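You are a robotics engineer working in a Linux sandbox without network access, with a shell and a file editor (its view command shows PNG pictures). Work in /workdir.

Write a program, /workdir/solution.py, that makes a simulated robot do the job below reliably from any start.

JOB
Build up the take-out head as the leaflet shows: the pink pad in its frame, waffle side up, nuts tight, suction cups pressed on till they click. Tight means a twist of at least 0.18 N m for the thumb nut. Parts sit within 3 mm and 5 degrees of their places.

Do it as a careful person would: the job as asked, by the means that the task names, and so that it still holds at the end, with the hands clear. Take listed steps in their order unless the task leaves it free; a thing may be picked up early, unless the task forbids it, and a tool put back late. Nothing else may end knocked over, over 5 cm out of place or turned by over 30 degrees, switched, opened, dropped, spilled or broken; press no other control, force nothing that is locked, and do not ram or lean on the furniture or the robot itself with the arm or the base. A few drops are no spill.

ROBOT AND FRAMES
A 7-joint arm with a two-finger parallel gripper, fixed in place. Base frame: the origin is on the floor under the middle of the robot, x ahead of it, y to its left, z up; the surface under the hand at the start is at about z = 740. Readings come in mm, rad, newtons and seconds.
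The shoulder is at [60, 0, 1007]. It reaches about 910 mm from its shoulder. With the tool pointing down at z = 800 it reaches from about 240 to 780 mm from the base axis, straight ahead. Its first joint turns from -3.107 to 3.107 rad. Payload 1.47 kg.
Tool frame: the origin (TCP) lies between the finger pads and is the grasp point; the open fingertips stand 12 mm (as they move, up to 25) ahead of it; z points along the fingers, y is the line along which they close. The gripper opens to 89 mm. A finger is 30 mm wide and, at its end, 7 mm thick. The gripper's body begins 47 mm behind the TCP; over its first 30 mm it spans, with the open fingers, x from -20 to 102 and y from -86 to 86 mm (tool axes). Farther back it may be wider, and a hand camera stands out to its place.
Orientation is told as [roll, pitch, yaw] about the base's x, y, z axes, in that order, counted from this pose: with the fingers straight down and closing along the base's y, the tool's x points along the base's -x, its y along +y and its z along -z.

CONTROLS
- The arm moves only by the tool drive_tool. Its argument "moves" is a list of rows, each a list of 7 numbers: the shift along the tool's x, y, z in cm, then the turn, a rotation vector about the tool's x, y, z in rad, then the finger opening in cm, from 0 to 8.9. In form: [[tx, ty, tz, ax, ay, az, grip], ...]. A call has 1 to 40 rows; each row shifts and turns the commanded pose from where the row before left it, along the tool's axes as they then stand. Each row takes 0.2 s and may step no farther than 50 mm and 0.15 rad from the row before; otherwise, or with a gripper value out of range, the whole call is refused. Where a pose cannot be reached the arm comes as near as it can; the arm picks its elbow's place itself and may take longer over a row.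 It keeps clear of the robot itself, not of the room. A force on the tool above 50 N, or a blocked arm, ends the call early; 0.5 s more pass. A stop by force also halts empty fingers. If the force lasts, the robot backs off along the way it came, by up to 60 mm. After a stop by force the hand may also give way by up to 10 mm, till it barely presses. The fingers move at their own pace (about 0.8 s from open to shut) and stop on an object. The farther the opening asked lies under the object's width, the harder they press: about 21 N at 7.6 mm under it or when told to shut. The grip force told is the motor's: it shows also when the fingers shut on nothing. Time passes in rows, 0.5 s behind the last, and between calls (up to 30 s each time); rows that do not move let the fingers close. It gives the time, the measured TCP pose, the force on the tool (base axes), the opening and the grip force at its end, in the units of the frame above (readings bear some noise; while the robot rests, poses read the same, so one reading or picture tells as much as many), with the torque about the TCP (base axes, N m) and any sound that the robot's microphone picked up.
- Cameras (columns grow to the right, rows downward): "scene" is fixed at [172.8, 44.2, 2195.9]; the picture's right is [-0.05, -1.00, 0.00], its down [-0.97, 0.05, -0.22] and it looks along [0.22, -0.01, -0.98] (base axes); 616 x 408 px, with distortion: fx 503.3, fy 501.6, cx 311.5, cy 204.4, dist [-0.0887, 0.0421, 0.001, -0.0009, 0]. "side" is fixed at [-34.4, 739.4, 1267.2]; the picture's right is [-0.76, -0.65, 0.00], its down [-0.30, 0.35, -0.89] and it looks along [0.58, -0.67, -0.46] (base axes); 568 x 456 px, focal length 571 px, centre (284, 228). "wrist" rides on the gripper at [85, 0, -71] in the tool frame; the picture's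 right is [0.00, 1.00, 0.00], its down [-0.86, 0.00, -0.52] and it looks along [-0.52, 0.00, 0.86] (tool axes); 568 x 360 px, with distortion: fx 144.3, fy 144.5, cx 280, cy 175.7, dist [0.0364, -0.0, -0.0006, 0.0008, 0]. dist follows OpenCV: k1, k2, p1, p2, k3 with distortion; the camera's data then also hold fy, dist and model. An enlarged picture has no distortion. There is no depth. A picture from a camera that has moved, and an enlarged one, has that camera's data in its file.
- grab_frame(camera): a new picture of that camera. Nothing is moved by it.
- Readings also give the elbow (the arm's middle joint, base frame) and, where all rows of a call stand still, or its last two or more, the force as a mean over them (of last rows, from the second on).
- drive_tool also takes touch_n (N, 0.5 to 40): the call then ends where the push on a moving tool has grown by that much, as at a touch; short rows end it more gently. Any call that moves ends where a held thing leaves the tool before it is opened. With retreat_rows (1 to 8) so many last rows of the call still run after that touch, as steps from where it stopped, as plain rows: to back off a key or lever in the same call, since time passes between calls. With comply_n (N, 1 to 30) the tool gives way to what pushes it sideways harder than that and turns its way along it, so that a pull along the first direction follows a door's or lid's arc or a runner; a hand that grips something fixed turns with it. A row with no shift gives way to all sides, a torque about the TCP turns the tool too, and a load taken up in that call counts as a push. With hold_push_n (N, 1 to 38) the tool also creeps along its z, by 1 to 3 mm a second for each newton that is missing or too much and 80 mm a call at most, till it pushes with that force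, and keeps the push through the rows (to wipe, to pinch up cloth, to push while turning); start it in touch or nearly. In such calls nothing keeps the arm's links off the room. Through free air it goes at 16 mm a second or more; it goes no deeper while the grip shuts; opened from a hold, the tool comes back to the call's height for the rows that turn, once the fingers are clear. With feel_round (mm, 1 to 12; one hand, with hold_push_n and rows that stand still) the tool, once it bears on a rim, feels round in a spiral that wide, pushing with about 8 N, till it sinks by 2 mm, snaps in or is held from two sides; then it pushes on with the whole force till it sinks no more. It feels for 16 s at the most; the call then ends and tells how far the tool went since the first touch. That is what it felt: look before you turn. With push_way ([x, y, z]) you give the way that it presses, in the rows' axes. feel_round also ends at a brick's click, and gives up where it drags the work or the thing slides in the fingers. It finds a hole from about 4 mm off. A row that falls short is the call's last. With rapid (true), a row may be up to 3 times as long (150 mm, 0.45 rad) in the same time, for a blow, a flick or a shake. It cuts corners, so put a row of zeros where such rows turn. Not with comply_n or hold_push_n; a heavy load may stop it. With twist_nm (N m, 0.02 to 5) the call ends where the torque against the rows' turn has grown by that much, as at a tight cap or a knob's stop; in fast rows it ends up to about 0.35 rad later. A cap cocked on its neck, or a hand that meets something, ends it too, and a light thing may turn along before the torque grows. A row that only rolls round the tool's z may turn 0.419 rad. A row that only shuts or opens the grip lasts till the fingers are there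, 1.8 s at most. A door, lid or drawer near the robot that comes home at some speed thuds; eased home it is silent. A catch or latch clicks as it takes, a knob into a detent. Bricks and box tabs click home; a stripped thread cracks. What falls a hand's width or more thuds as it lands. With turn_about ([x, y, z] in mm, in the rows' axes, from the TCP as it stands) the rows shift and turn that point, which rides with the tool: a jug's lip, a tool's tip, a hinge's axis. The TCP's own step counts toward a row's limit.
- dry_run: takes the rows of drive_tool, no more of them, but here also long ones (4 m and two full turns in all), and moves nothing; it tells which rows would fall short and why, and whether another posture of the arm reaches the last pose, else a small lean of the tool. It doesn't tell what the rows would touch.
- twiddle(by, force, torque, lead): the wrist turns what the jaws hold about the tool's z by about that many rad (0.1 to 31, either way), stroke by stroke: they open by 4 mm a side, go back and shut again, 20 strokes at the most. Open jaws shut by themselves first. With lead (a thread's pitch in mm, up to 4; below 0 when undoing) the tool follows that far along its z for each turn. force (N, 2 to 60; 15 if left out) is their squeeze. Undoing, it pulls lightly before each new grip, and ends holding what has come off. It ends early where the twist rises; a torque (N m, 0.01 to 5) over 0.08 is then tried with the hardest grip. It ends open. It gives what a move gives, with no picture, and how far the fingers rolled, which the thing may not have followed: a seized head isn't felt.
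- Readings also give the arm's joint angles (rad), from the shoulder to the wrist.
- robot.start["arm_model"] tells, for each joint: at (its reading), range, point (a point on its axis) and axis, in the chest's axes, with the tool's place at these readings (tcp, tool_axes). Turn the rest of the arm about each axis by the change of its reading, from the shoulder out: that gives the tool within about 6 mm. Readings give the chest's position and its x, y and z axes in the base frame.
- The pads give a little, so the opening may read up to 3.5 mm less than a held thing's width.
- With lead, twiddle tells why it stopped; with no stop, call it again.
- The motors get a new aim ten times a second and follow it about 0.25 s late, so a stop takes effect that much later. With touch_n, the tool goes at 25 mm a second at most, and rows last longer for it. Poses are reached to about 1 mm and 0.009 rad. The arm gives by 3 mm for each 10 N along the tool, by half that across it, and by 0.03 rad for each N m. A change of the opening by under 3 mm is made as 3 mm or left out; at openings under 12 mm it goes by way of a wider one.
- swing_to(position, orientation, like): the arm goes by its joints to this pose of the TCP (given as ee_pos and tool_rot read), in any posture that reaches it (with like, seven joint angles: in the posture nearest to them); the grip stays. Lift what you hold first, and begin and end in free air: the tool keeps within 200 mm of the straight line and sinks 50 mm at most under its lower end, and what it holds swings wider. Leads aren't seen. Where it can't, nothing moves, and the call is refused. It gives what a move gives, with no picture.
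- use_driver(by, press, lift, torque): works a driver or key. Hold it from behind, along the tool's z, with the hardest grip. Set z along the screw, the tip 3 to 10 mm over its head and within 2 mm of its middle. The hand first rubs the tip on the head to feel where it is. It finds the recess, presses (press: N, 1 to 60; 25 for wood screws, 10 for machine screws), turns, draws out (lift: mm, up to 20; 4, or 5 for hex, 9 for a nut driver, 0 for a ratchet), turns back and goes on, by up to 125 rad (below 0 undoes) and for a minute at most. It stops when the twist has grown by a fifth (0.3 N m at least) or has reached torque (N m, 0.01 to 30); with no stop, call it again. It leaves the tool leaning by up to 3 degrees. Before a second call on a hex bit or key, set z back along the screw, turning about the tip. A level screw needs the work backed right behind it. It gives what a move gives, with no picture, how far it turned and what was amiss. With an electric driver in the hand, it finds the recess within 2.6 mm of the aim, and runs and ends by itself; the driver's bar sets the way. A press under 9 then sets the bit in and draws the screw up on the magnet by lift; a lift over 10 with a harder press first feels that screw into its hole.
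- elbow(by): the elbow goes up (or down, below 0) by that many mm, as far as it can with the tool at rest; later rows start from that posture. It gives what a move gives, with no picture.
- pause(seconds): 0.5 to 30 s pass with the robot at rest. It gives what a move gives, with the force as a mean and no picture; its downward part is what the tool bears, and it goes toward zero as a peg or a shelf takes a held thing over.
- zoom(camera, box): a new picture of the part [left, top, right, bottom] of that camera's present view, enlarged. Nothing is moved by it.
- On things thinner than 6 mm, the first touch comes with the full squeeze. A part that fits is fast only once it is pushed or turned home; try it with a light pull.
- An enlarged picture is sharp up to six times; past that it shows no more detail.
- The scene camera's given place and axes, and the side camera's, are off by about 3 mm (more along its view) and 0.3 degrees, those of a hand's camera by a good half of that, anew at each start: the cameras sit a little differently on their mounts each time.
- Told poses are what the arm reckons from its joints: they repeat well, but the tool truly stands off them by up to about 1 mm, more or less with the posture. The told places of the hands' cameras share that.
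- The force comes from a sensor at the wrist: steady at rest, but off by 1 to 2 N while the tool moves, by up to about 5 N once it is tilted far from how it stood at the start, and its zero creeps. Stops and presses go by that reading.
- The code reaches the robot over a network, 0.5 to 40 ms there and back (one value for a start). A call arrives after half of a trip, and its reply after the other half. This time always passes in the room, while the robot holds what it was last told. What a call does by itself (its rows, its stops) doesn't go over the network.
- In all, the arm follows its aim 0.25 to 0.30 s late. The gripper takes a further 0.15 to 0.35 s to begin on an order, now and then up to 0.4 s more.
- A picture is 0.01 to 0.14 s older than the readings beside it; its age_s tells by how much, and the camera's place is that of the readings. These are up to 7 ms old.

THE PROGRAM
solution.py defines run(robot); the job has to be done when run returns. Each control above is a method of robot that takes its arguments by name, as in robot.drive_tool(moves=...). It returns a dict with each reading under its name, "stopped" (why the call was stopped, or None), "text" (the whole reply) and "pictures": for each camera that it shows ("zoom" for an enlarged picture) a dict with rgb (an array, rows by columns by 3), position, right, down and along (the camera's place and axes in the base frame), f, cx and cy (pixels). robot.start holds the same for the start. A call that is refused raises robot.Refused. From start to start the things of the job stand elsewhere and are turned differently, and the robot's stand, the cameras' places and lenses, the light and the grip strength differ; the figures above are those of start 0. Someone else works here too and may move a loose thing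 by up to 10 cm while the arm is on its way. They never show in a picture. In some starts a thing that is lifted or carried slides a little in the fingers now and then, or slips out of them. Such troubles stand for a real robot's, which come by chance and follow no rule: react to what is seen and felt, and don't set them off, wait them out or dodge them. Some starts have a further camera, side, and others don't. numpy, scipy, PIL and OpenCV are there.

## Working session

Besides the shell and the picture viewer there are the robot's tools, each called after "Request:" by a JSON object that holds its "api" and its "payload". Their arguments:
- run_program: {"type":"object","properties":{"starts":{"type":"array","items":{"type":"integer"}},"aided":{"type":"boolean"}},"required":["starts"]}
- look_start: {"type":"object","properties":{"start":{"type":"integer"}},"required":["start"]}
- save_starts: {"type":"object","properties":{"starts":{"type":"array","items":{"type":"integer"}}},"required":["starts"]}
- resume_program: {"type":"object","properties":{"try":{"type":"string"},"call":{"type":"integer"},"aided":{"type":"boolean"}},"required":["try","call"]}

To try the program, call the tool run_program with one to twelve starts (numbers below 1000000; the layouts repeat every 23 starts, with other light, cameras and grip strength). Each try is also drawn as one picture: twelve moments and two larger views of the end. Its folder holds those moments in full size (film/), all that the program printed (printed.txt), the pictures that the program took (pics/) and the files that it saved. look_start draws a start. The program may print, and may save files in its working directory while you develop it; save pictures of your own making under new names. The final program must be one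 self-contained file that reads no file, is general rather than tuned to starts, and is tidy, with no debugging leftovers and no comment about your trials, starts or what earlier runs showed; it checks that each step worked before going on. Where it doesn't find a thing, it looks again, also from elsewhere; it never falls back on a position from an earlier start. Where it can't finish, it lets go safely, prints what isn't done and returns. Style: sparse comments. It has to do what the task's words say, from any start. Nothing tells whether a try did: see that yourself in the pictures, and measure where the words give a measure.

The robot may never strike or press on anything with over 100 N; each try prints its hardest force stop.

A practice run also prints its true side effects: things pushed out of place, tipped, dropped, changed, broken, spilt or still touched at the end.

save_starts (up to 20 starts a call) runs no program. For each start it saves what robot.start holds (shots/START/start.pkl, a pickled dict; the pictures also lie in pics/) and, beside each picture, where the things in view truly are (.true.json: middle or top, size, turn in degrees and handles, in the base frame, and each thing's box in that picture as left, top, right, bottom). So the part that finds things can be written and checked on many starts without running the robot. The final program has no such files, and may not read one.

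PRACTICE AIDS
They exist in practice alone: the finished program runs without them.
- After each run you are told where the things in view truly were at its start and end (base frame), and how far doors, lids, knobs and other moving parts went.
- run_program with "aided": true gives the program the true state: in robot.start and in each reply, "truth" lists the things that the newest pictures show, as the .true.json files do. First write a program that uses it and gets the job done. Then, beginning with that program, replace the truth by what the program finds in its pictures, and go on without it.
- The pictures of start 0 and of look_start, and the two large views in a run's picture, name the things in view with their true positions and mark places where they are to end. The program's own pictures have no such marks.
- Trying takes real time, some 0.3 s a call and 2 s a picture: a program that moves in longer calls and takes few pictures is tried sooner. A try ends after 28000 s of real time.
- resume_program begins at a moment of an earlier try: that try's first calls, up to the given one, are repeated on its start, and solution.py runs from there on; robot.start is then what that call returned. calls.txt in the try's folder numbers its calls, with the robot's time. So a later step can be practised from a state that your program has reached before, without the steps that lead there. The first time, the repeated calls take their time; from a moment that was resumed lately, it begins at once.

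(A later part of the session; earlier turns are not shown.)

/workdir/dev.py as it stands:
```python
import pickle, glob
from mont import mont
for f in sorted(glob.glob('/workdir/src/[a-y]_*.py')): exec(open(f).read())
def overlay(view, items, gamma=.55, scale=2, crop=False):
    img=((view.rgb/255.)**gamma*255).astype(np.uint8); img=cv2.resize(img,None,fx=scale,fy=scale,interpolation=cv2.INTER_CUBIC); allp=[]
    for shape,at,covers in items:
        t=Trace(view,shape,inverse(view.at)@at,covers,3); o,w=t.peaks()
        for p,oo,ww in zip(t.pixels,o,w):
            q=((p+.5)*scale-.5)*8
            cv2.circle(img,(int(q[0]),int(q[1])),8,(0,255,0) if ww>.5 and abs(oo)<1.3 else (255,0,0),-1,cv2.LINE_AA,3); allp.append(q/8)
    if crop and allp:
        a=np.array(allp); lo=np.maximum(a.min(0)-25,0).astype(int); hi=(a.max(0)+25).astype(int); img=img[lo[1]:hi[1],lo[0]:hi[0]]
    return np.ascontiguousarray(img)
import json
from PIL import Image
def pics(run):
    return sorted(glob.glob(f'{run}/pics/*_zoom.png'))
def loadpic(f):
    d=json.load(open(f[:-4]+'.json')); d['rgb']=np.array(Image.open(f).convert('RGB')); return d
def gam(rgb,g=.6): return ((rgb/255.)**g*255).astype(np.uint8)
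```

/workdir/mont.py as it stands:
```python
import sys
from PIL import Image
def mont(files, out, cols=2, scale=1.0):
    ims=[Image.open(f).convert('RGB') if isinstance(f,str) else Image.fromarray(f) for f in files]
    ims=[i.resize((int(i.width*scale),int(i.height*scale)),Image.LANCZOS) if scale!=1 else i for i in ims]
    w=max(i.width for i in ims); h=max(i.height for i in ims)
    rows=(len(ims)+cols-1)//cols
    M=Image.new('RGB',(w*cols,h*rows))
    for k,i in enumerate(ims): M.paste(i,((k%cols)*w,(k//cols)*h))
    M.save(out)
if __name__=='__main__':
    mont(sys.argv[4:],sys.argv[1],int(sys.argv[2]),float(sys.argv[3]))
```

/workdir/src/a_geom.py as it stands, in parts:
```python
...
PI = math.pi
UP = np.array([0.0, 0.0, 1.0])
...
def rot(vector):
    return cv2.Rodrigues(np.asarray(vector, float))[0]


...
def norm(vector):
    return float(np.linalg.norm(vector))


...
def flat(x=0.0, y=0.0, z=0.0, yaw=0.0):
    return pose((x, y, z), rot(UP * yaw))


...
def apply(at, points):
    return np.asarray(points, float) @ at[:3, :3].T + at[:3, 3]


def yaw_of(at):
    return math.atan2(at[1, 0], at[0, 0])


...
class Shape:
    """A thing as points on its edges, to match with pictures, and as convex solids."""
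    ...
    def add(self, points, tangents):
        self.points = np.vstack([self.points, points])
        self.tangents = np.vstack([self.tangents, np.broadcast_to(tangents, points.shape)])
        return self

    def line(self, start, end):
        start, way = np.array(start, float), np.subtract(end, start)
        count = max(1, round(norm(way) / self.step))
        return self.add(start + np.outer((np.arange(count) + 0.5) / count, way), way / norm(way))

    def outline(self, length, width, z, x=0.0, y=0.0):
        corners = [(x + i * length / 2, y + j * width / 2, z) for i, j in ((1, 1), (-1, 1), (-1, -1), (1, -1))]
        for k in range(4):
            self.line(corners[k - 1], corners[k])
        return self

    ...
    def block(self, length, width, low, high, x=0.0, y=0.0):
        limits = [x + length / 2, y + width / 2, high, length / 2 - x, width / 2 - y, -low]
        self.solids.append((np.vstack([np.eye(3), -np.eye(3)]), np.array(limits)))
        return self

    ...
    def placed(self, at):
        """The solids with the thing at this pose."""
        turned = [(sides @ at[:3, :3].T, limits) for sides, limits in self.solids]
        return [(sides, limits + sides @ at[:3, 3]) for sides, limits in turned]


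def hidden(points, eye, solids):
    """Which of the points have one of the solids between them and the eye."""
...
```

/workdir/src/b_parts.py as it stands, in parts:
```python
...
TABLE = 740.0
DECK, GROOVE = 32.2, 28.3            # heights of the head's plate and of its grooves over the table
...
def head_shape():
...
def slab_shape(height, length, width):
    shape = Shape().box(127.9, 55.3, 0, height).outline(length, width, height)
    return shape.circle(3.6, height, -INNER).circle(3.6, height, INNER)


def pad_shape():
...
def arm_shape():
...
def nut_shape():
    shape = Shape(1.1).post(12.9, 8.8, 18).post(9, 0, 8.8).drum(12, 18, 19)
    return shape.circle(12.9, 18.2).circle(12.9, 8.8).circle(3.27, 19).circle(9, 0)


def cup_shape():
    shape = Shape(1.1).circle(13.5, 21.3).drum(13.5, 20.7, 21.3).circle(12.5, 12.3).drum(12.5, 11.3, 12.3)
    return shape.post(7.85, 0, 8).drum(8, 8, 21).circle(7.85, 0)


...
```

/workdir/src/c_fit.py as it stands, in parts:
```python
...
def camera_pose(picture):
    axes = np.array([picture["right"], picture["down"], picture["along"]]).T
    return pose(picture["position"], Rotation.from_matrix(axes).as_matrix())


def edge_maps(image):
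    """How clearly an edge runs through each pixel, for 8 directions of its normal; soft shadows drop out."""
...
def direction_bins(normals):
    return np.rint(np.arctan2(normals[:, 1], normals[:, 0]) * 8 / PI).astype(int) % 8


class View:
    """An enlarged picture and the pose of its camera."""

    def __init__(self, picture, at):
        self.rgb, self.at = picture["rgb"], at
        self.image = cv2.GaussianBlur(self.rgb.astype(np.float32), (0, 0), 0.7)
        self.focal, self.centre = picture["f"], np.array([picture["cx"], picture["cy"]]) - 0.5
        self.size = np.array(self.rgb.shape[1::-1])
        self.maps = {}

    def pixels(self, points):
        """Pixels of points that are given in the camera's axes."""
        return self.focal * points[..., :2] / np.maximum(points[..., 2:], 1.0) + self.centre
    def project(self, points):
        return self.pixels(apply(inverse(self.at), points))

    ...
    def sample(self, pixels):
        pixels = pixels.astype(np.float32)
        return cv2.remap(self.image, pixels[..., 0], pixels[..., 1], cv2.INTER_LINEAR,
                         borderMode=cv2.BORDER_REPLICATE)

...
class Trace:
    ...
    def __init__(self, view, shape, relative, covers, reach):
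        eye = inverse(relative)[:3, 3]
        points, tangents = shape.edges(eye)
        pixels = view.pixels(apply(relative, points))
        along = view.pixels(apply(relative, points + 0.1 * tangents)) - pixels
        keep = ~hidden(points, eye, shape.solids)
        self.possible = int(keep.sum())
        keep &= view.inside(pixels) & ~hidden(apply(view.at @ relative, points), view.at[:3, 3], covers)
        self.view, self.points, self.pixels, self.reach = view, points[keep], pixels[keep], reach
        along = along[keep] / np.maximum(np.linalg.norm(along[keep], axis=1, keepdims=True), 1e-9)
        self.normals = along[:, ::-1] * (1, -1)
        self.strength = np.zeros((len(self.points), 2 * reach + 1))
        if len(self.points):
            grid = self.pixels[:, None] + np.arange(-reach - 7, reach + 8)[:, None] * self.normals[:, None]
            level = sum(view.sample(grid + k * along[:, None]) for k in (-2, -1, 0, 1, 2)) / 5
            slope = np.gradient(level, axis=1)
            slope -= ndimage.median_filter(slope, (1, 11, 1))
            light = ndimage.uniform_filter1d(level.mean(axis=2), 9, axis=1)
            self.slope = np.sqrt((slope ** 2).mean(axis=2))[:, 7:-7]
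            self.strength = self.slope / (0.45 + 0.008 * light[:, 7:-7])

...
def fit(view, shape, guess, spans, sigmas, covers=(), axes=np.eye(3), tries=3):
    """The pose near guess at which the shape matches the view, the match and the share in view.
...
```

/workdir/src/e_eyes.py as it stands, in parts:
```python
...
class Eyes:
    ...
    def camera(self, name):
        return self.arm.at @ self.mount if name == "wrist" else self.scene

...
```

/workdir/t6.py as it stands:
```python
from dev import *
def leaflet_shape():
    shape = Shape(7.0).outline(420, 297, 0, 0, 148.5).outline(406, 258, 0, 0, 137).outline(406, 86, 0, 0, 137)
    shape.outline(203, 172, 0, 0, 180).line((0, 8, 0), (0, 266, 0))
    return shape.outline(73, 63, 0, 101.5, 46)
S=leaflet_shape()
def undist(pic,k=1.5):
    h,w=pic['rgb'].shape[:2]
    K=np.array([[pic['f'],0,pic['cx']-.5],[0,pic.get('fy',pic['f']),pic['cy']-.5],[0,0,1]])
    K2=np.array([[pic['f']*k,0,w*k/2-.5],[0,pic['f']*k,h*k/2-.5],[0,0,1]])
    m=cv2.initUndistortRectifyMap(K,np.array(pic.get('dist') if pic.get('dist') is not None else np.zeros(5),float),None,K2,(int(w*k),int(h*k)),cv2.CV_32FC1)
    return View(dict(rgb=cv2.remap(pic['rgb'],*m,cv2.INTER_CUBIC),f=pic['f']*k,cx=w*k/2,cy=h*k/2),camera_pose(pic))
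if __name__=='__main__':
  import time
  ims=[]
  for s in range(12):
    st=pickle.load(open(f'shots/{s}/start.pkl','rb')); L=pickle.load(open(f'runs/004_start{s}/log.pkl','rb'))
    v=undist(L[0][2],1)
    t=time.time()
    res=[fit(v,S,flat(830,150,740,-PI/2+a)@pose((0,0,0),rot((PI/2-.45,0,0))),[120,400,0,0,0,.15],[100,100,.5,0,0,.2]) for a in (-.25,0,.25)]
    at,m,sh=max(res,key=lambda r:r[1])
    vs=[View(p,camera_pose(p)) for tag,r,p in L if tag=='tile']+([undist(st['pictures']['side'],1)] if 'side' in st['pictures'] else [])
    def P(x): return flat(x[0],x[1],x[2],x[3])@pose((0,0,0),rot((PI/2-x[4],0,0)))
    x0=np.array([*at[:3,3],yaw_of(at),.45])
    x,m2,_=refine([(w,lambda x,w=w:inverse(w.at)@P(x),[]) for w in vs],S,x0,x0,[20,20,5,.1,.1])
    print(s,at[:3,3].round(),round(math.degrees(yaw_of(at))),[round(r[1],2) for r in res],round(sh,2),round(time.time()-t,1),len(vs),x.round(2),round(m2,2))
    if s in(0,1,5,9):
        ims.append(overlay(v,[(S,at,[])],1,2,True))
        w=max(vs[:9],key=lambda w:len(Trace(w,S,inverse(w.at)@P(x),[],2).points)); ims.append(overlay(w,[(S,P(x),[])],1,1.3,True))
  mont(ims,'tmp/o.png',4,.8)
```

View /workdir/tmp/o.png

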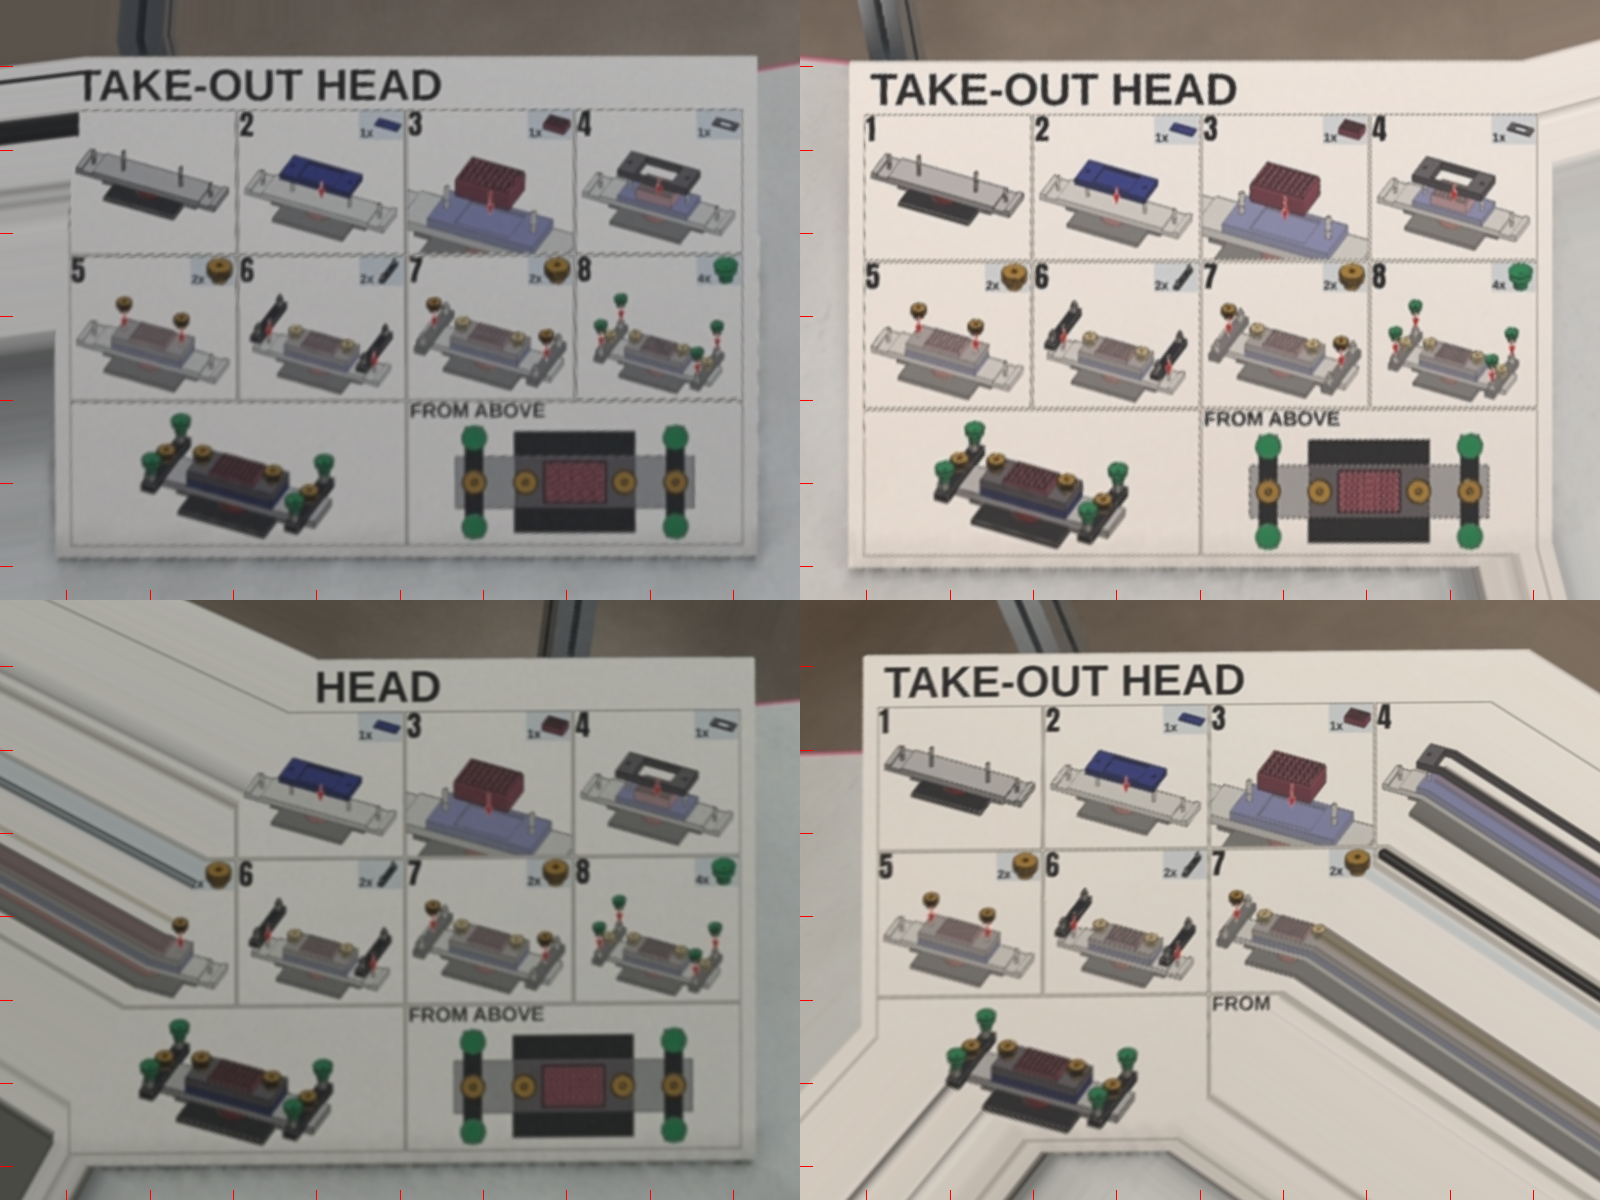

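```bash
cd /workdir && python - <<'E'
s=open('src/b_parts.py').read()
i=s.index("def leaflet_shape")
s=s[:i]+'''def leaflet_shape():
    sheet = Shape(7.0).outline(420, 301, 0, 0, 154).outline(403, 262, 0, 0, 142).outline(403, 87.5, 0, 0, 142)
    sheet.outline(201.5, 175, 0, 0, 185.5).line((0, 11, 0), (0, 273, 0)).outline(72.5, 61, 0, 101, 49)
    lean = rot((PI / 3, 0, 0))
    shape = Shape().add(sheet.points @ lean.T, sheet.tangents @ lean.T).block(420, 170, -10, 265, 0, 80)
    sides, limits = shape.solids.pop()
    shape.solids.append((np.vstack([sides, lean[:, 2]]), np.r_[limits, 0]))
    return shape


class Kind:
    """A kind of loose part. The fingertips take it grip_height over its foot; hues are in degrees."""

    def __init__(self, name, count, shape, size, grip_height, hues=None):
        self.name, self.count, self.shape, self.grip_height, self.hues = name, count, shape, grip_height, hues
        self.length, self.width, self.height = size
        self.round = self.length == self.width
        self.corners = np.array(list(itertools.product((-0.5, 0.5), (-0.5, 0.5), (0, 1)))) * size


HEAD, LEAFLET = head_shape(), leaflet_shape()
PLATE = Kind("backing plate", 1, slab_shape(12, 67.2, 45.1), (128, 55.6, 12), 2.0, (205, 265))
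PAD = Kind("pad", 1, pad_shape(), (66, 44, 26), 7.0, (310, 368))
FRAME = Kind("pad frame", 1, slab_shape(14, 67.4, 45.8), (128, 55.6, 14), 2.0)
ARM = Kind("cup arm", 2, arm_shape(), (120, 20, 38), 5.5)
NUT = Kind("thumb nut", 4, nut_shape(), (26, 26, 19), 11.0, (20, 70))
CUP = Kind("suction cup", 4, cup_shape(), (27, 27, 21.5), 3.0, (115, 180))
KINDS = (PLATE, PAD, NUT, CUP, FRAME, ARM)


class Thing:
    def __init__(self, kind, at):
        self.kind, self.at, self.failures = kind, at, 0

    def middle(self):
        return apply(self.at, UP * self.kind.height / 2)

    def solids(self):
        return self.kind.shape.placed(self.at)


def fingertip(gap):
    """How far the fingertips stand ahead of the TCP at this opening."""
    return math.sqrt(57 ** 2 - (gap - 17) ** 2 / 4) - 32


def hand_shape(gap):
    """What the hand hides from its own camera, in the tool's axes."""
    shape, tip = Shape().block(76, 110, -200, -80), fingertip(gap)
    for side, (low, high, thick) in itertools.product((-1, 1), ((0, 20, 10), (20, 40, 15), (40, 110, 42))):
        shape.block(33, thick, tip - high, tip - low + 1, 0, side * (gap + thick - 2) / 2)
    return shape


def hand_points(gap):
    """Points all over the fingers, the body, the camera and the wrist, in the tool's axes."""
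    profile = ((0, 7), (8, 8.5), (16, 10), (24, 11), (32, 13), (42, 20), (50, 28), (58, 36), (65, 42), (95, 42))
    points = [(x, side * (gap / 2 + share * thick), fingertip(gap) - height) for height, thick in profile
              for x in np.linspace(-15.5, 15.5, 5) for share in (0, 1) for side in (-1, 1)]
    points += itertools.product((-20, 10, 40, 70, 102), (-26, 0, 26), (-47, -77))
    points += itertools.product((60, 112), (-26, 26), (-105,))
    points += [(55 * math.cos(a), 60 * math.sin(a), -z) for a in np.arange(12) * PI / 6 for z in range(90, 340, 40)]
    return np.array(points)
'''
open('src/b_parts.py','w').write(s)
E
cat > src/d_find.py <<'E'


# ---------------------------------------------------------------- finding things

def tint(colours):
    """Hue in degrees and saturation of colours that are given as shares of the table's."""
    hsv = cv2.cvtColor(np.atleast_2d(colours).astype(np.float32).reshape(-1, 1, 3), cv2.COLOR_RGB2HSV)
    return hsv[:, 0, 0].reshape(np.shape(colours)[:-1]), hsv[:, 0, 1].reshape(np.shape(colours)[:-1])


def coloured(colours, kind):
    hue, saturation = tint(colours)
    return ((hue - kind.hues[0]) % 360 < kind.hues[1] - kind.hues[0]) & (saturation > 0.22)


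class Plan:
    """Several views put together as one picture of a level plane, seen from above."""
    CELL = 2.0

    def __init__(self, views, low, high, height, covers=()):
        self.views, self.low = views, np.array(low, float)
        xs, ys = np.meshgrid(*(np.arange(a, b, self.CELL) for a, b in zip(low, high)))
        grid = np.dstack([xs, ys, 0 * xs + TABLE + height])
        self.colours, self.depth = np.ones(grid.shape, np.float32), np.zeros(xs.shape)
        self.source = np.full(xs.shape, -1)
        for index, view in enumerate(views):
            pixels = view.project(grid)
            depth = np.minimum(pixels, view.size - 1 - pixels).min(axis=2)
            coarse = grid[2::4, 2::4]
            covered = hidden(coarse.reshape(-1, 3), view.at[:3, 3], [*covers, *view.covers]).reshape(coarse.shape[:2])
            depth[cv2.resize(covered.astype(np.float32), xs.shape[::-1]) > 0.1] = 0
            if (depth > 0).sum() > 400:
                image, better = view.sample(np.clip(pixels, -9, 9999)), depth > self.depth
                self.colours[better] = image[better] / np.maximum(np.median(image[depth > 0], axis=0), 1)
                self.depth[better], self.source[better] = depth[better], index
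        self.maps = None

    def cell(self, place):
        cell = np.rint((np.asarray(place)[..., :2] - self.low) / self.CELL).astype(int)
        return tuple(np.clip(cell, 0, np.array(self.depth.shape[::-1]) - 1).T[::-1])

    def view_of(self, place):
        return self.views[self.source[self.cell(place)]]

    def blobs(self, kind):
        """Poses of the patches that have the colour and about the size of this kind."""
        mask = coloured(cv2.GaussianBlur(self.colours, (0, 0), 0.8), kind).astype(np.uint8)
        mask = cv2.morphologyEx(mask, cv2.MORPH_OPEN, np.ones((3, 3)))
        found = []
        for contour in cv2.findContours(mask, cv2.RETR_EXTERNAL, cv2.CHAIN_APPROX_NONE)[0]:
            share = cv2.contourArea(contour) * self.CELL ** 2 / (kind.length * kind.width)
            middle, (a, b), angle = cv2.minAreaRect(contour)
            yaw = math.radians(angle + 90 * (a < b))
            if 0.15 < share < 3.5:
                spare = (max(a, b) * self.CELL - kind.length) / 2
                for along in (-spare, spare) if kind.round and share > 1.4 and spare > 10 else (0,):
                    found.append(flat(*(self.low + np.array(middle) * self.CELL), TABLE, yaw) @ flat(along))
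        return found

    def outlines(self, shape, height, count):
        """The poses at which the shape's edges at this height match best."""
        if self.maps is None:
            self.maps = np.array([cv2.GaussianBlur(layer, (0, 0), 0.9) for layer in edge_maps(140 * self.colours)])
        level = np.abs(shape.points[:, 2] - height) < 0.1
        points, normals = shape.points[level][::2], np.cross(shape.tangents[level][::2], UP)
        border = int(np.linalg.norm(points, axis=1).max() / self.CELL) + 2
        maps, (rows, columns) = np.pad(self.maps, ((0, 0), (border,) * 2, (border,) * 2)), self.depth.shape
        best, best_yaw = np.zeros((2, rows, columns), np.float32)
        for yaw in np.linspace(0, PI, 2 * border, endpoint=False):
            turn, total = rot(UP * yaw).T, np.zeros((rows, columns), np.float32)
            cells = np.rint((points @ turn)[:, :2] / self.CELL).astype(int) + border
            for (column, row), direction in zip(cells, direction_bins(normals @ turn)):
                total += maps[direction, row:row + rows, column:column + columns]
            best_yaw[total > best], best = yaw, np.maximum(best, total)
        tops = np.argwhere((best == ndimage.maximum_filter(best, 11)) & (best > 0.2 * len(points)) & (self.depth > 0))
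        tops = tops[np.argsort(-best[tuple(tops.T)])[:count]]
        return [flat(*(self.low + top[::-1] * self.CELL), TABLE, best_yaw[tuple(top)]) for top in tops]

    def things(self, kind, covers):
        """What may be things of this kind, with how well each matches, the best first."""
        if kind.hues:
            guesses = self.blobs(kind)
        else:
            guesses = self.outlines(kind.shape, 14, kind.count + 5)
        found = []
        for guess in guesses:
            view, turn = self.view_of(guess[:3, 3]), 0 if kind.round else 0.15
            at, match, share = fit(view, kind.shape, guess, (10, 10, 0, 0, 0, turn), (8, 8, 0.3, 0, 0, turn), covers)
            if kind.hues or share > 0.4 and self.is_dark(kind, at):
                found.append((match, Thing(kind, at)))
        return sorted(found, key=lambda pair: -pair[0])

    def is_dark(self, kind, at):
        ends = [(x, y, 0) for x in (-0.33, -0.3, 0.3, 0.33) for y in (-0.25, 0, 0.25)] * np.array([kind.length, kind.width, 1])
        colour = np.median(self.colours[self.cell(apply(at, ends))], axis=0)
        return colour.mean() < 0.9 and tint(colour)[1] < 0.33
E
mv src/d_arm.py src/e_arm.py; mv src/e_eyes.py src/f_eyes.py
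python - <<'E'
s=open('/workdir/src/c_fit.py').read()
s=s.replace('''    """An enlarged picture and the pose of its camera."""

    def __init__(self, picture, at):
        self.rgb, self.at = picture["rgb"], at''','''    """An enlarged picture, the pose of its camera, and the solids that cover part of it."""

    def __init__(self, picture, at, covers=()):
        self.rgb, self.at, self.covers = picture["rgb"], at, covers''')
s=s.replace("view.at[:3, 3], covers)","view.at[:3, 3], [*covers, *view.covers])")
open('/workdir/src/c_fit.py','w').write(s)
E
cat > t8.py <<'E'
from dev import *
import time,sys
from t6 import undist
NAMES={'backing plate':PLATE,'pink waffle pad':PAD,'pad frame':FRAME,'cup arm':ARM,'thumb nut':NUT,'suction cup':CUP}
def truth(s):
    return [t for t in json.load(open(f'shots/{s}/pics/000_scene.true.json'))['things'] if t['name'] in NAMES]
out={}
for s in map(int,sys.argv[1:]):
    L=pickle.load(open(f'runs/004_start{s}/log.pkl','rb')); T=truth(s); t0=time.time()
    vs=[View(p,camera_pose(p)) for tag,r,p in L if tag=='tile']; v=undist(L[0][2],1)
    leaf,m,sh=max([fit(v,LEAFLET,flat(830,150,740,-PI/2+a),[120,400,0,0,0,.15],[100,100,.5,0,0,.2]) for a in (-.25,0,.25)],key=lambda r:r[1])
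    cov=LEAFLET.placed(leaf); t1=time.time()
    P=Plan(vs,(350,-350),(850,600),DECK,cov)
    hs=[fit(P.view_of(g[:3,3]),HEAD,g,(8,8,0,0,0,.05),(8,8,.3,0,0,.05)) for g in P.outlines(HEAD,DECK,3)]
    head=max(hs,key=lambda r:r[1])[0]; t2=time.time()
    print(s,'leaf',leaf[:2,3].round(),round(m,2),'head',[(h[:2,3].round().tolist(),round(yaw_of(h),2),round(m,2)) for h,m,_ in hs])
    P=Plan(vs,(200,-600),(1000,760),14,cov); cov=cov+HEAD.placed(head); out[s]=(head,leaf,T)
    for k in KINDS:
        r=[]
        for m,th in P.things(k,cov):
            d=min([norm(np.array(t['centre'][:2])-th.at[:2,3]) for t in T if NAMES[t['name']] is k],default=999)
            r.append(f"{m:.2f}"+(f"/{d:.0f}" if d<15 else f"X{th.at[0,3]:.0f},{th.at[1,3]:.0f}"))
        print('    ',k.name,*r)
    print('    t',round(t1-t0,1),round(t2-t1,1),round(time.time()-t2,1))
    pickle.dump(out[s],open(f'tmp/world{s}.pkl','wb'))
E
(python t8.py 0 1 2 3 4 5 > tmp/a.txt 2>&1 & python t8.py 6 7 8 9 10 11 > tmp/b.txt 2>&1; wait); cat tmp/a.txt tmp/b.txt
```

```text
0 leaf [836. 148.] 0.8 head [([625.0, 23.0], 1.57, np.float64(0.87)), ([625.0, 1.0], 1.57, np.float64(0.4)), ([694.0, 61.0], 0.01, np.float64(0.21))]
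     backing plate 0.97/6
     pad 0.92/6
     thumb nut 0.80/7 0.78/6 0.76/7 0.70/7 0.09X221,737 0.01X256,741
     suction cup 0.96/6 0.89/7 0.89/7 0.77/7
     pad frame 0.98/7
     cup arm 0.91/6 0.89/6 0.50X580,24 0.43X668,29
    t 2.2 2.4 5.9
1 leaf [806.  78.] 0.83 head [([612.0, 19.0], 1.57, np.float64(0.84)), ([613.0, 40.0], 1.58, np.float64(0.39)), ([683.0, -22.0], 0.01, np.float64(0.21))]
     backing plate 0.99/6
     pad 0.82/9
     thumb nut 0.95/9 0.85/5 0.82/6 0.81/6
     suction cup 0.99/7 0.97/5 0.86/8 0.83/9
     pad frame 0.95/10 0.76X661,182
     cup arm 0.97/4 0.94/6 0.53X655,21 0.38X566,24 0.18X593,657 0.18X643,657
    t 2.4 2.4 5.4
2 leaf [838. 286.] 0.86 head [([613.0, 219.0], 1.57, np.float64(0.94)), ([613.0, 199.0], 1.57, np.float64(0.42)), ([478.0, 185.0], 0.33, np.float64(0.36))]
     backing plate 1.00/6
     pad 0.89/6 0.12X679,-434
     thumb nut 0.98/8 0.94/8 0.87/7 0.65/7
     suction cup 0.91/9 0.83/8 0.78/8 0.78/8
     pad frame 0.97/6
     cup arm 0.46X655,224
    t 2.3 2.2 6.4
3 leaf [821. 120.] 0.87 head [([616.0, 224.0], 1.57, np.float64(0.86)), ([616.0, 253.0], 1.57, np.float64(0.42)), ([686.0, 232.0], 0.01, np.float64(0.26))]
     backing plate 0.99/6
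     pad 0.92/6 0.24X727,-433 0.07X191,537
     thumb nut 0.85/6 0.80/7 0.64/6
     suction cup 1.00/6 0.98/6 0.91/6 0.91/5
     pad frame 0.99/5
     cup arm 0.60X659,227
    t 2.3 2.1 6.3
4 leaf [830. 331.] 0.84 head [([622.0, 271.0], 1.58, np.float64(0.9)), ([622.0, 291.0], 1.58, np.float64(0.37)), ([567.0, 218.0], 1.57, np.float64(0.23))]
     backing plate 1.00/1
     pad 0.83/7 0.38X244,-388 0.16X656,-385 0.03X191,696
     thumb nut 0.98/5 0.90/4 0.89/5 0.86/5
     suction cup 1.00/3 0.95/4 0.87/5 0.80/5
     pad frame 0.97/2
     cup arm 0.63X665,266
    t 2.0 2.1 7.2
5 leaf [850. 345.] 0.76 head [([619.0, 320.0], 1.57, np.float64(0.85)), ([619.0, 298.0], 1.57, np.float64(0.43)), ([619.0, 332.0], 1.57, np.float64(0.41))]
     backing plate 0.98/1
     pad 0.89/1 0.22X748,-577 0.11X719,-338 0.04X192,647
     thumb nut 0.96/2 0.92/2 0.71/2 0.58/3
     suction cup 1.00/1 1.00/1 0.97/1 0.96/2
     pad frame 0.97/1 0.55X424,595
     cup arm 0.53X662,323
    t 2.2 2.2 6.0
6 leaf [810. 157.] 0.85 head [([621.0, 172.0], 1.57, np.float64(0.87)), ([621.0, 184.0], 1.57, np.float64(0.45)), ([717.0, 66.0], 3.06, np.float64(0.19))]
     backing plate 1.00/3
     pad 0.88/4 0.03X192,275
     thumb nut 0.99/3 0.89/3 0.88/2 0.76/3
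     suction cup 1.00/3 0.94/2 0.90/2 0.87/2
     pad frame 0.97/4 0.52X481,426
     cup arm 0.65X664,167
    t 2.7 2.0 5.6
7 leaf [842. 109.] 0.87 head [([616.0, 121.0], 1.57, np.float64(0.89)), ([615.0, 109.0], 1.57, np.float64(0.44)), ([559.0, 73.0], 1.55, np.float64(0.23))]
     backing plate 0.96/3
     pad 0.92/3 0.23X639,-529
     thumb nut 0.86/4 0.80/3 0.78/6 0.58/4
     suction cup 0.86/7 0.85/6 0.83/6 0.80/7
     pad frame
     cup arm 0.53X658,126
    t 3.3 2.7 5.6
8 leaf [828. 196.] 0.85 head [([618.0, 219.0], 1.57, np.float64(0.97)), ([618.0, 197.0], 1.57, np.float64(0.47)), ([684.0, 259.0], 0.19, np.float64(0.25))]
     backing plate 0.98/2
     pad 0.92/2 0.16X661,-432 0.12X254,-264
     thumb nut 0.99/2 0.98/2 0.95/2 0.94/2
     suction cup 0.86/2 0.82/2 0.76/2 0.76/2
     pad frame 0.98/3
     cup arm 0.46X660,224
    t 2.7 2.2 6.0
9 leaf [834.  85.] 0.79 head [([663.0, 172.0], 1.57, np.float64(0.89)), ([663.0, 152.0], 1.57, np.float64(0.42)), ([497.0, 420.0], 2.34, np.float64(0.24))]
     backing plate 1.00/8
     pad 0.88/8 0.09X662,-478
     thumb nut 0.86/8 0.86/8 0.81/10 0.79/7 0.20X230,696 0.18X229,741
     suction cup 0.92/7 0.83/7 0.79/7 0.73/7
     pad frame 0.99/7
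     cup arm 0.44X705,177
    t 2.4 1.9 5.8
10 leaf [847. -16.] 0.79 head [([622.0, -81.0], 1.57, np.float64(0.91)), ([622.0, -100.0], 1.57, np.float64(0.4)), ([622.0, -151.0], 1.56, np.float64(0.25))]
     backing plate 1.00/3
     pad 0.90/4 0.04X191,-512
     thumb nut 0.88/2 0.86/2 0.67/4 0.65/3
     suction cup 0.94/3 0.91/2 0.85/3 0.83/2
     pad frame 0.96/3
     cup arm 0.92/3 0.92/3 0.41X665,-76 0.38X576,-75
    t 2.6 2.1 5.4
11 leaf [830. 163.] 0.7 head [([621.0, 216.0], 1.58, np.float64(0.85)), ([621.0, 248.0], 1.58, np.float64(0.4)), ([715.0, 251.0], 0.11, np.float64(0.23))]
     backing plate 0.93/3
     pad 0.88/5 0.27X194,-73 0.12X648,-446 0.05X192,612
     thumb nut 0.99/5 0.97/6 0.91/3 0.80/4
     suction cup 1.00/5 0.97/5 0.94/4 0.93/3
     pad frame 0.97/5 0.52X631,476
     cup arm 0.61X664,217
    t 2.2 1.7 5.6
```

```bash
cd /workdir && cat > t9.py <<'E'
from dev import *
ims=[]
for s in (3,7):
    L=pickle.load(open(f'runs/004_start{s}/log.pkl','rb')); head,leaf,T=pickle.load(open(f'tmp/world{s}.pkl','rb'))
    vs=[View(p,camera_pose(p)) for tag,r,p in L if tag=='tile']
    P=Plan(vs,(200,-600),(1000,760),14,LEAFLET.placed(leaf))
    im=np.clip(P.colours*170,0,255).astype(np.uint8).copy()
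    for k,c in ((ARM,(255,0,0)),(FRAME,(0,0,255))):
      for n,g in enumerate(P.outlines(k.shape,14,10)):
        q=((apply(g,k.corners[[0,2,6,4]])[:,:2]-P.low)/2).astype(np.int32); cv2.polylines(im,[q],True,c); cv2.putText(im,str(n),tuple(q[0].tolist()),0,.4,c)
    ims.append(im)
mont(ims,'tmp/o.png',2,1.6)
E
python t9.py
```

```text
(no output)
```

View /workdir/tmp/o.png

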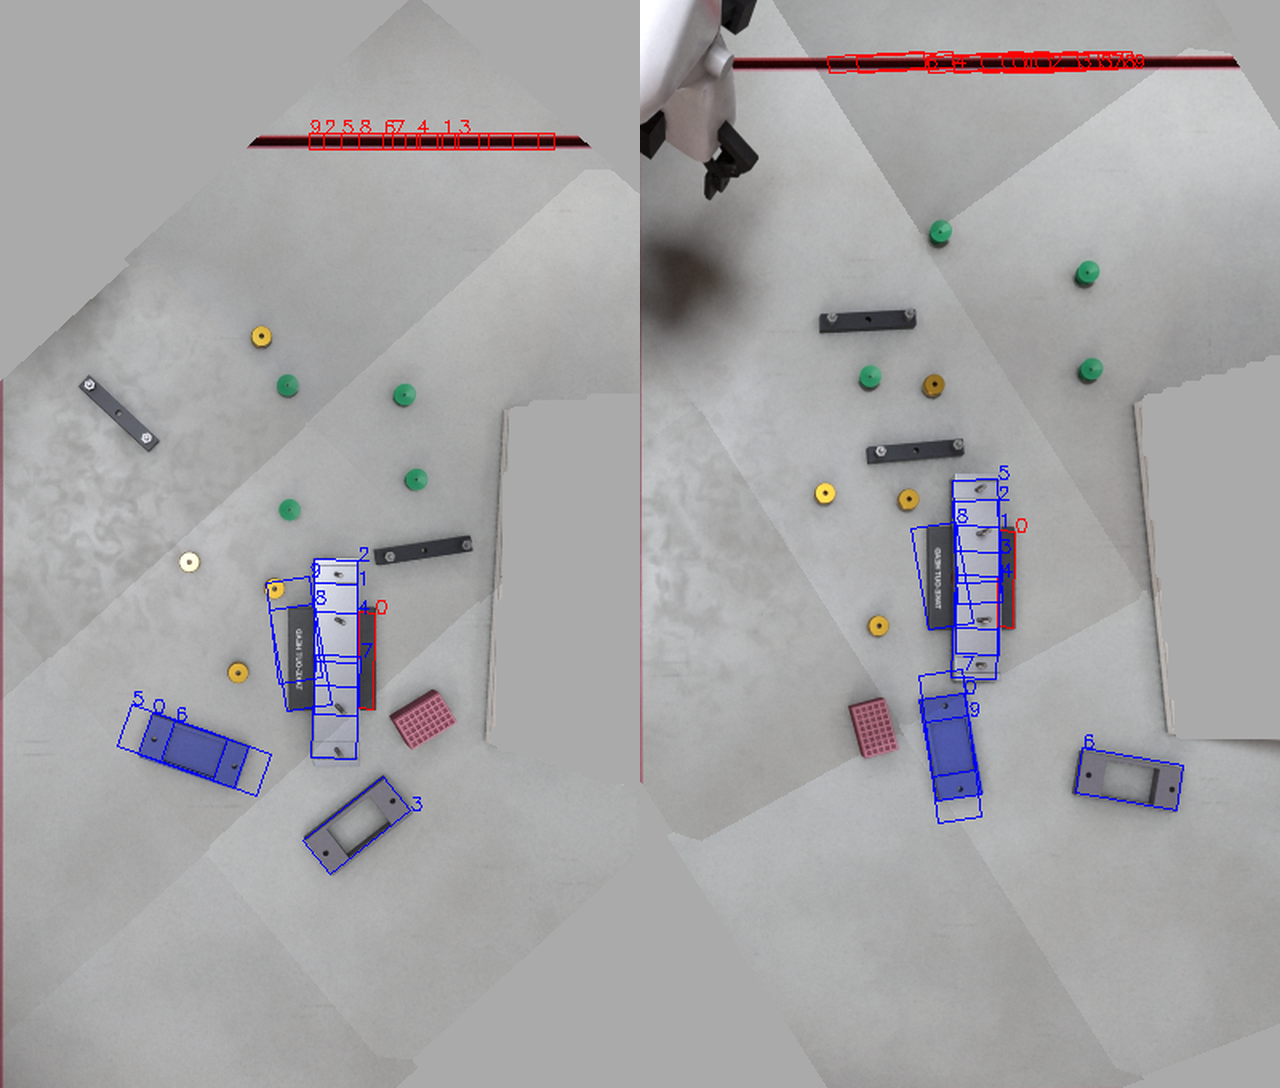

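```bash
cd /workdir && python - <<'E'
s=open('src/d_find.py').read()
i=s.index("    def outlines(")
s=s[:i]+'''    def outlines(self, shape, height, count, turns):
        """The poses at which the shape's edges at this height match best, lengthwise and crosswise."""
        if self.maps is None:
            self.maps = np.array([cv2.GaussianBlur(layer, (0, 0), 0.9) for layer in edge_maps(140 * self.colours)])
        level = np.abs(shape.points[:, 2] - height) < 1
        points, normals = shape.points[level][::2], np.cross(shape.tangents[level][::2], UP)
        groups = (np.abs(normals[:, 0]) > 0.7).astype(int)
        border = int(np.linalg.norm(points[:, :2], axis=1).max() / self.CELL) + 2
        maps, (rows, columns) = np.pad(self.maps, ((0, 0), (border,) * 2, (border,) * 2)), self.depth.shape
        best, best_yaw = np.zeros((2, rows, columns), np.float32)
        for yaw in np.linspace(0, PI, 2 * border if turns else 1, endpoint=False):
            turn, totals = rot(UP * yaw).T, np.zeros((2, rows, columns), np.float32)
            cells = np.rint((points @ turn)[:, :2] / self.CELL).astype(int) + border
            for (column, row), direction, group in zip(cells, direction_bins(normals @ turn), groups):
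                totals[group] += maps[direction, row:row + rows, column:column + columns]
            score = np.sqrt(totals[0] * totals[1] / np.bincount(groups).prod())
            best_yaw[score > best], best = yaw, np.maximum(best, score)
        tops = np.argwhere((best == ndimage.maximum_filter(best, 15)) & (best > 0.12) & (self.depth > 0))
        tops = tops[np.argsort(-best[tuple(tops.T)])[:count]]
        return [flat(*(self.low + top[::-1] * self.CELL), TABLE, best_yaw[tuple(top)]) for top in tops]

    def things(self, kind, covers):
        """What may be things of this kind, with how well each matches, the best first."""
        guesses = self.blobs(kind) if kind.hues else []
        if kind in (FRAME, ARM, NUT):
            outlines = self.outlines(kind.shape, min(kind.height, 19 if kind.round else 14), 14, not kind.round)
            guesses += [at for at in outlines if self.has_colour(kind, at)
                        and all(norm(at[:2, 3] - other[:2, 3]) > 15 for other in guesses)]
        found = []
        for guess in guesses:
            view, turn = self.view_of(guess[:3, 3]), 0 if kind.round else 0.15
            at, match, share = fit(view, kind.shape, guess, (10, 10, 0, 0, 0, turn), (8, 8, 0.3, 0, 0, turn), covers)
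            found.append((match * min(1, 2 * share), Thing(kind, at)))
        return sorted(found, key=lambda pair: -pair[0])

    def has_colour(self, kind, at):
        spots = np.array([(x * kind.length, y * kind.width, 0) for x in (-0.3, 0.3) for y in (-0.2, 0, 0.2)])
        colour = np.median(self.colours[self.cell(apply(at, spots))], axis=0)
        return coloured(colour, kind, 0.07) if kind.hues else colour.mean() < 0.9 and tint(colour)[1] < 0.33
'''
s=s.replace("def coloured(colours, kind):","def coloured(colours, kind, least=0.22):").replace("(saturation > 0.22)","(saturation > least)")
open('src/d_find.py','w').write(s)
t=open('t8.py').read()
t=t.replace("P.outlines(HEAD,DECK,3)","P.outlines(HEAD,DECK,3,True)").replace("P=Plan(vs,(200,-600),(1000,760),14,cov); cov=cov+HEAD.placed(head);","cov=cov+HEAD.placed(head); P=Plan(vs,(200,-600),(1000,760),14,cov);")
open('t8.py','w').write(t)
E
(python t8.py 0 1 2 3 4 5 > tmp/a.txt 2>&1 & python t8.py 6 7 8 9 10 11 > tmp/b.txt 2>&1; wait); cat tmp/a.txt tmp/b.txt | grep -v -E "plate|suction|^    t " | sed 's/np.float64//g'
```

```text
0 leaf [836. 148.] 0.8 head [([625.0, 23.0], 1.57, (0.87)), ([625.0, 1.0], 1.57, (0.4)), ([670.0, 328.0], 1.88, (0.42))]
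     pad 0.92/6
     thumb nut 0.80/7 0.78/6 0.76/7 0.70/7 0.09X221,737 0.01X256,741
     pad frame 0.96/7 0.62X348,235 0.57X400,265 0.56X665,365 0.46X359,-358 0.38X233,602 0.29X233,633 0.27X269,639 0.25X320,-269 0.25X863,-222 0.25X532,240 0.23X863,-218
     cup arm 0.91/6 0.89/6 0.51X580,28 0.47X641,382 0.44X215,606 0.44X645,370 0.43X668,29 0.30X299,-296 0.27X265,655 0.25X677,375
1 leaf [806.  78.] 0.83 head [([612.0, 19.0], 1.57, (0.84)), ([613.0, 40.0], 1.58, (0.39)), ([447.0, 42.0], 1.41, (0.11))]
     pad 0.82/9
     thumb nut 0.95/9 0.89/6 0.85/5 0.82/6
     pad frame 0.95/10 0.76X661,182 0.59X442,242 0.32X446,-51 0.20X256,-220 0.19X241,-234 0.17X272,-281 0.16X286,-264 0.14X279,-299
     cup arm 0.97/4 0.94/6 0.54X655,21 0.40X611,322 0.35X267,-312 0.34X575,16 0.33X248,-286 0.33X650,193 0.31X269,-227 0.28X659,225 0.24X322,-150 0.22X282,-206
2 leaf [838. 286.] 0.86 head [([613.0, 219.0], 1.57, (0.94)), ([613.0, 199.0], 1.57, (0.42)), ([478.0, 185.0], 0.33, (0.36))]
     pad 0.89/6 0.12X679,-434
     thumb nut 0.98/8 0.94/8 0.87/7 0.65/7
     pad frame 0.97/6 0.73X477,181 0.53X631,565 0.52X420,161 0.39X500,269 0.29X521,185 0.22X705,71 0.21X677,84 0.21X703,48 0.18X521,-54 0.14X671,56
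     cup arm 0.91/8 0.87/7 0.50X567,225 0.46X655,224 0.45X623,603 0.40X512,285 0.39X705,120 0.39X506,-8 0.30X405,123 0.24X666,582
3 leaf [821. 120.] 0.87 head [([616.0, 224.0], 1.57, (0.86)), ([616.0, 253.0], 1.57, (0.42)), ([685.0, 123.0], 3.09, (0.18))]
     pad 0.92/6 0.24X727,-433 0.07X191,537
     thumb nut 0.85/6 0.80/7 0.64/6
     pad frame 0.99/5 0.59/11 0.59X471,350 0.54X413,330 0.46X758,101 0.28X801,27 0.23X730,301 0.19X566,224
     cup arm 0.99/6 0.96/7 0.60X767,81 0.50X659,227 0.46X381,-53 0.41X651,408 0.38X308,-121 0.37X570,228 0.34X634,422 0.27X658,159 0.23X658,145
4 leaf [830. 331.] 0.84 head [([622.0, 271.0], 1.58, (0.9)), ([622.0, 291.0], 1.58, (0.37)), ([567.0, 218.0], 1.57, (0.23))]
     pad 0.83/7 0.38X244,-388 0.16X656,-385 0.03X191,696
     thumb nut 0.98/5 0.90/4 0.89/5 0.86/5
     pad frame 0.97/2 0.57X429,444 0.54X610,616 0.51X600,567 0.50X382,467 0.31X234,-323 0.30X566,220 0.27X273,-407 0.26X233,-411 0.23X752,299 0.20X577,168
     cup arm 0.96/4 0.92/3 0.62X665,266 0.52X665,256 0.49X665,220 0.39X576,266 0.36X576,244 0.32X413,493 0.29X326,-377 0.26X285,-547 0.25X216,-311 0.22X584,182
5 leaf [850. 345.] 0.76 head [([619.0, 320.0], 1.57, (0.85)), ([619.0, 332.0], 1.57, (0.41)), ([619.0, 298.0], 1.57, (0.43))]
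     pad 0.89/1 0.17X748,-577 0.11X719,-338 0.04X192,647
     thumb nut 0.96/2 0.92/2 0.71/2 0.58/3
     pad frame 0.97/1 0.56X453,470 0.31X480,648 0.30X623,531 0.26X592,545 0.23X849,31 0.22X821,50 0.21X497,292 0.19X471,270 0.17X567,320
     cup arm 0.88/2 0.85/0 0.53X662,315 0.45X449,594 0.43X820,16 0.38X458,602 0.31X419,615 0.30X416,544 0.30X574,323 0.27X405,598
6 leaf [810. 157.] 0.85 head [([621.0, 172.0], 1.57, (0.87)), ([621.0, 184.0], 1.57, (0.45)), ([482.0, 391.0], 1.6, (0.11))]
     pad 0.88/4 0.03X192,275
     thumb nut 0.99/3 0.89/3 0.88/2 0.76/3
     pad frame 0.97/4 0.63X483,426 0.57X456,186 0.56X474,228 0.28X616,-230 0.26X342,-408 0.25X692,322 0.25X343,-299 0.11X300,-263
     cup arm 0.97/2 0.88/3 0.64X664,176 0.61X591,-174 0.49X576,177 0.46X462,459 0.43X595,-196 0.38X579,107 0.33X278,-280 0.27X322,-419 0.26X511,455
7 leaf [842. 109.] 0.87 head [([616.0, 121.0], 1.57, (0.89)), ([615.0, 99.0], 1.57, (0.41)), ([554.0, 74.0], 1.5, (0.22))]
     pad 0.92/3 0.23X639,-529
     thumb nut 0.86/4 0.80/3 0.78/6 0.58/4
     pad frame 0.94/3 0.55X595,363 0.54X782,371 0.32X328,-562 0.28X276,-429 0.26X566,37 0.24X566,22 0.24X498,321 0.18X287,-386
     cup arm 0.95/5 0.92/6 0.52X658,126 0.49X570,108 0.34X587,7 0.33X360,-535 0.27X316,-571 0.27X305,-444 0.26X616,298 0.25X341,-399 0.24X583,28 0.23X311,-536
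8 leaf [828. 196.] 0.85 head [([618.0, 219.0], 1.57, (0.97)), ([618.0, 197.0], 1.57, (0.47)), ([835.0, 290.0], 1.7, (0.37))]
     pad 0.92/2 0.16X661,-432 0.12X254,-264
     thumb nut 0.99/2 0.98/2 0.95/2 0.94/2
     pad frame 0.98/3 0.55X735,252 0.55X595,504 0.52X264,-460 0.49X237,-460 0.48X720,298 0.37X213,-491 0.33X504,366 0.32X227,-370 0.30X268,-496 0.28X261,-411 0.27X318,-474
     cup arm 0.93/1 0.79/2 0.52X572,224 0.44X584,534 0.42X579,161 0.39X231,-492 0.38X210,-435 0.36X315,-507 0.35X258,-435 0.31X209,-369 0.25X757,285 0.24X235,-432
9 leaf [834.  85.] 0.79 head [([663.0, 172.0], 1.57, (0.89)), ([663.0, 152.0], 1.57, (0.42)), ([526.0, 390.0], 2.34, (0.21))]
     pad 0.88/8 0.09X662,-478
     thumb nut 0.86/8 0.86/8 0.81/10 0.79/7 0.20X230,696 0.18X229,741
     pad frame 1.00/7 0.64X497,427 0.61X475,450 0.39X799,461 0.32X627,173 0.31X570,-137 0.31X628,396 0.29X570,-169 0.24X301,-439 0.22X284,-414 0.18X785,-176 0.18X752,-183
     cup arm 0.92/7 0.79/7 0.44X705,177 0.39X616,168 0.36X761,452 0.33X301,-479 0.33X633,-138 0.24X628,304 0.23X304,-405
10 leaf [847. -16.] 0.79 head [([622.0, -81.0], 1.57, (0.91)), ([622.0, -100.0], 1.57, (0.4)), ([623.0, -136.0], 1.58, (0.38))]
     pad 0.90/4 0.04X191,-512
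     thumb nut 0.88/2 0.86/2 0.67/4 0.65/3
     pad frame 0.98/3 0.57X559,127 0.49X661,197 0.37X364,-329 0.29X587,-79 0.27X328,-239 0.26X412,53 0.17X317,594 0.11X288,631
     cup arm 0.92/3 0.91/3 0.48X577,-75 0.47X696,181 0.41X665,-76 0.37X584,-11 0.34X665,214 0.32X693,218 0.27X589,45 0.23X300,-256 0.19X312,576 0.05X283,626
11 leaf [830. 163.] 0.7 head [([621.0, 216.0], 1.58, (0.85)), ([621.0, 248.0], 1.58, (0.4)), ([595.0, 427.0], 0.92, (0.38))]
     pad 0.88/5 0.27X194,-73 0.12X648,-446 0.05X192,612
     thumb nut 0.99/5 0.97/6 0.91/3 0.80/4
     pad frame 0.97/5 0.54X717,288 0.38X235,-508 0.36X254,-327 0.34X235,-490 0.30X242,-298 0.30X251,-454 0.25X564,282 0.24X541,273 0.20X265,-423 0.15X288,-417
     cup arm 0.92/6 0.88/4 0.59X664,210 0.51X651,476 0.45X576,218 0.37X274,-263 0.36X255,-367 0.35X270,-448 0.34X217,-504 0.34X280,-420 0.33X684,255 0.29X271,-413
```

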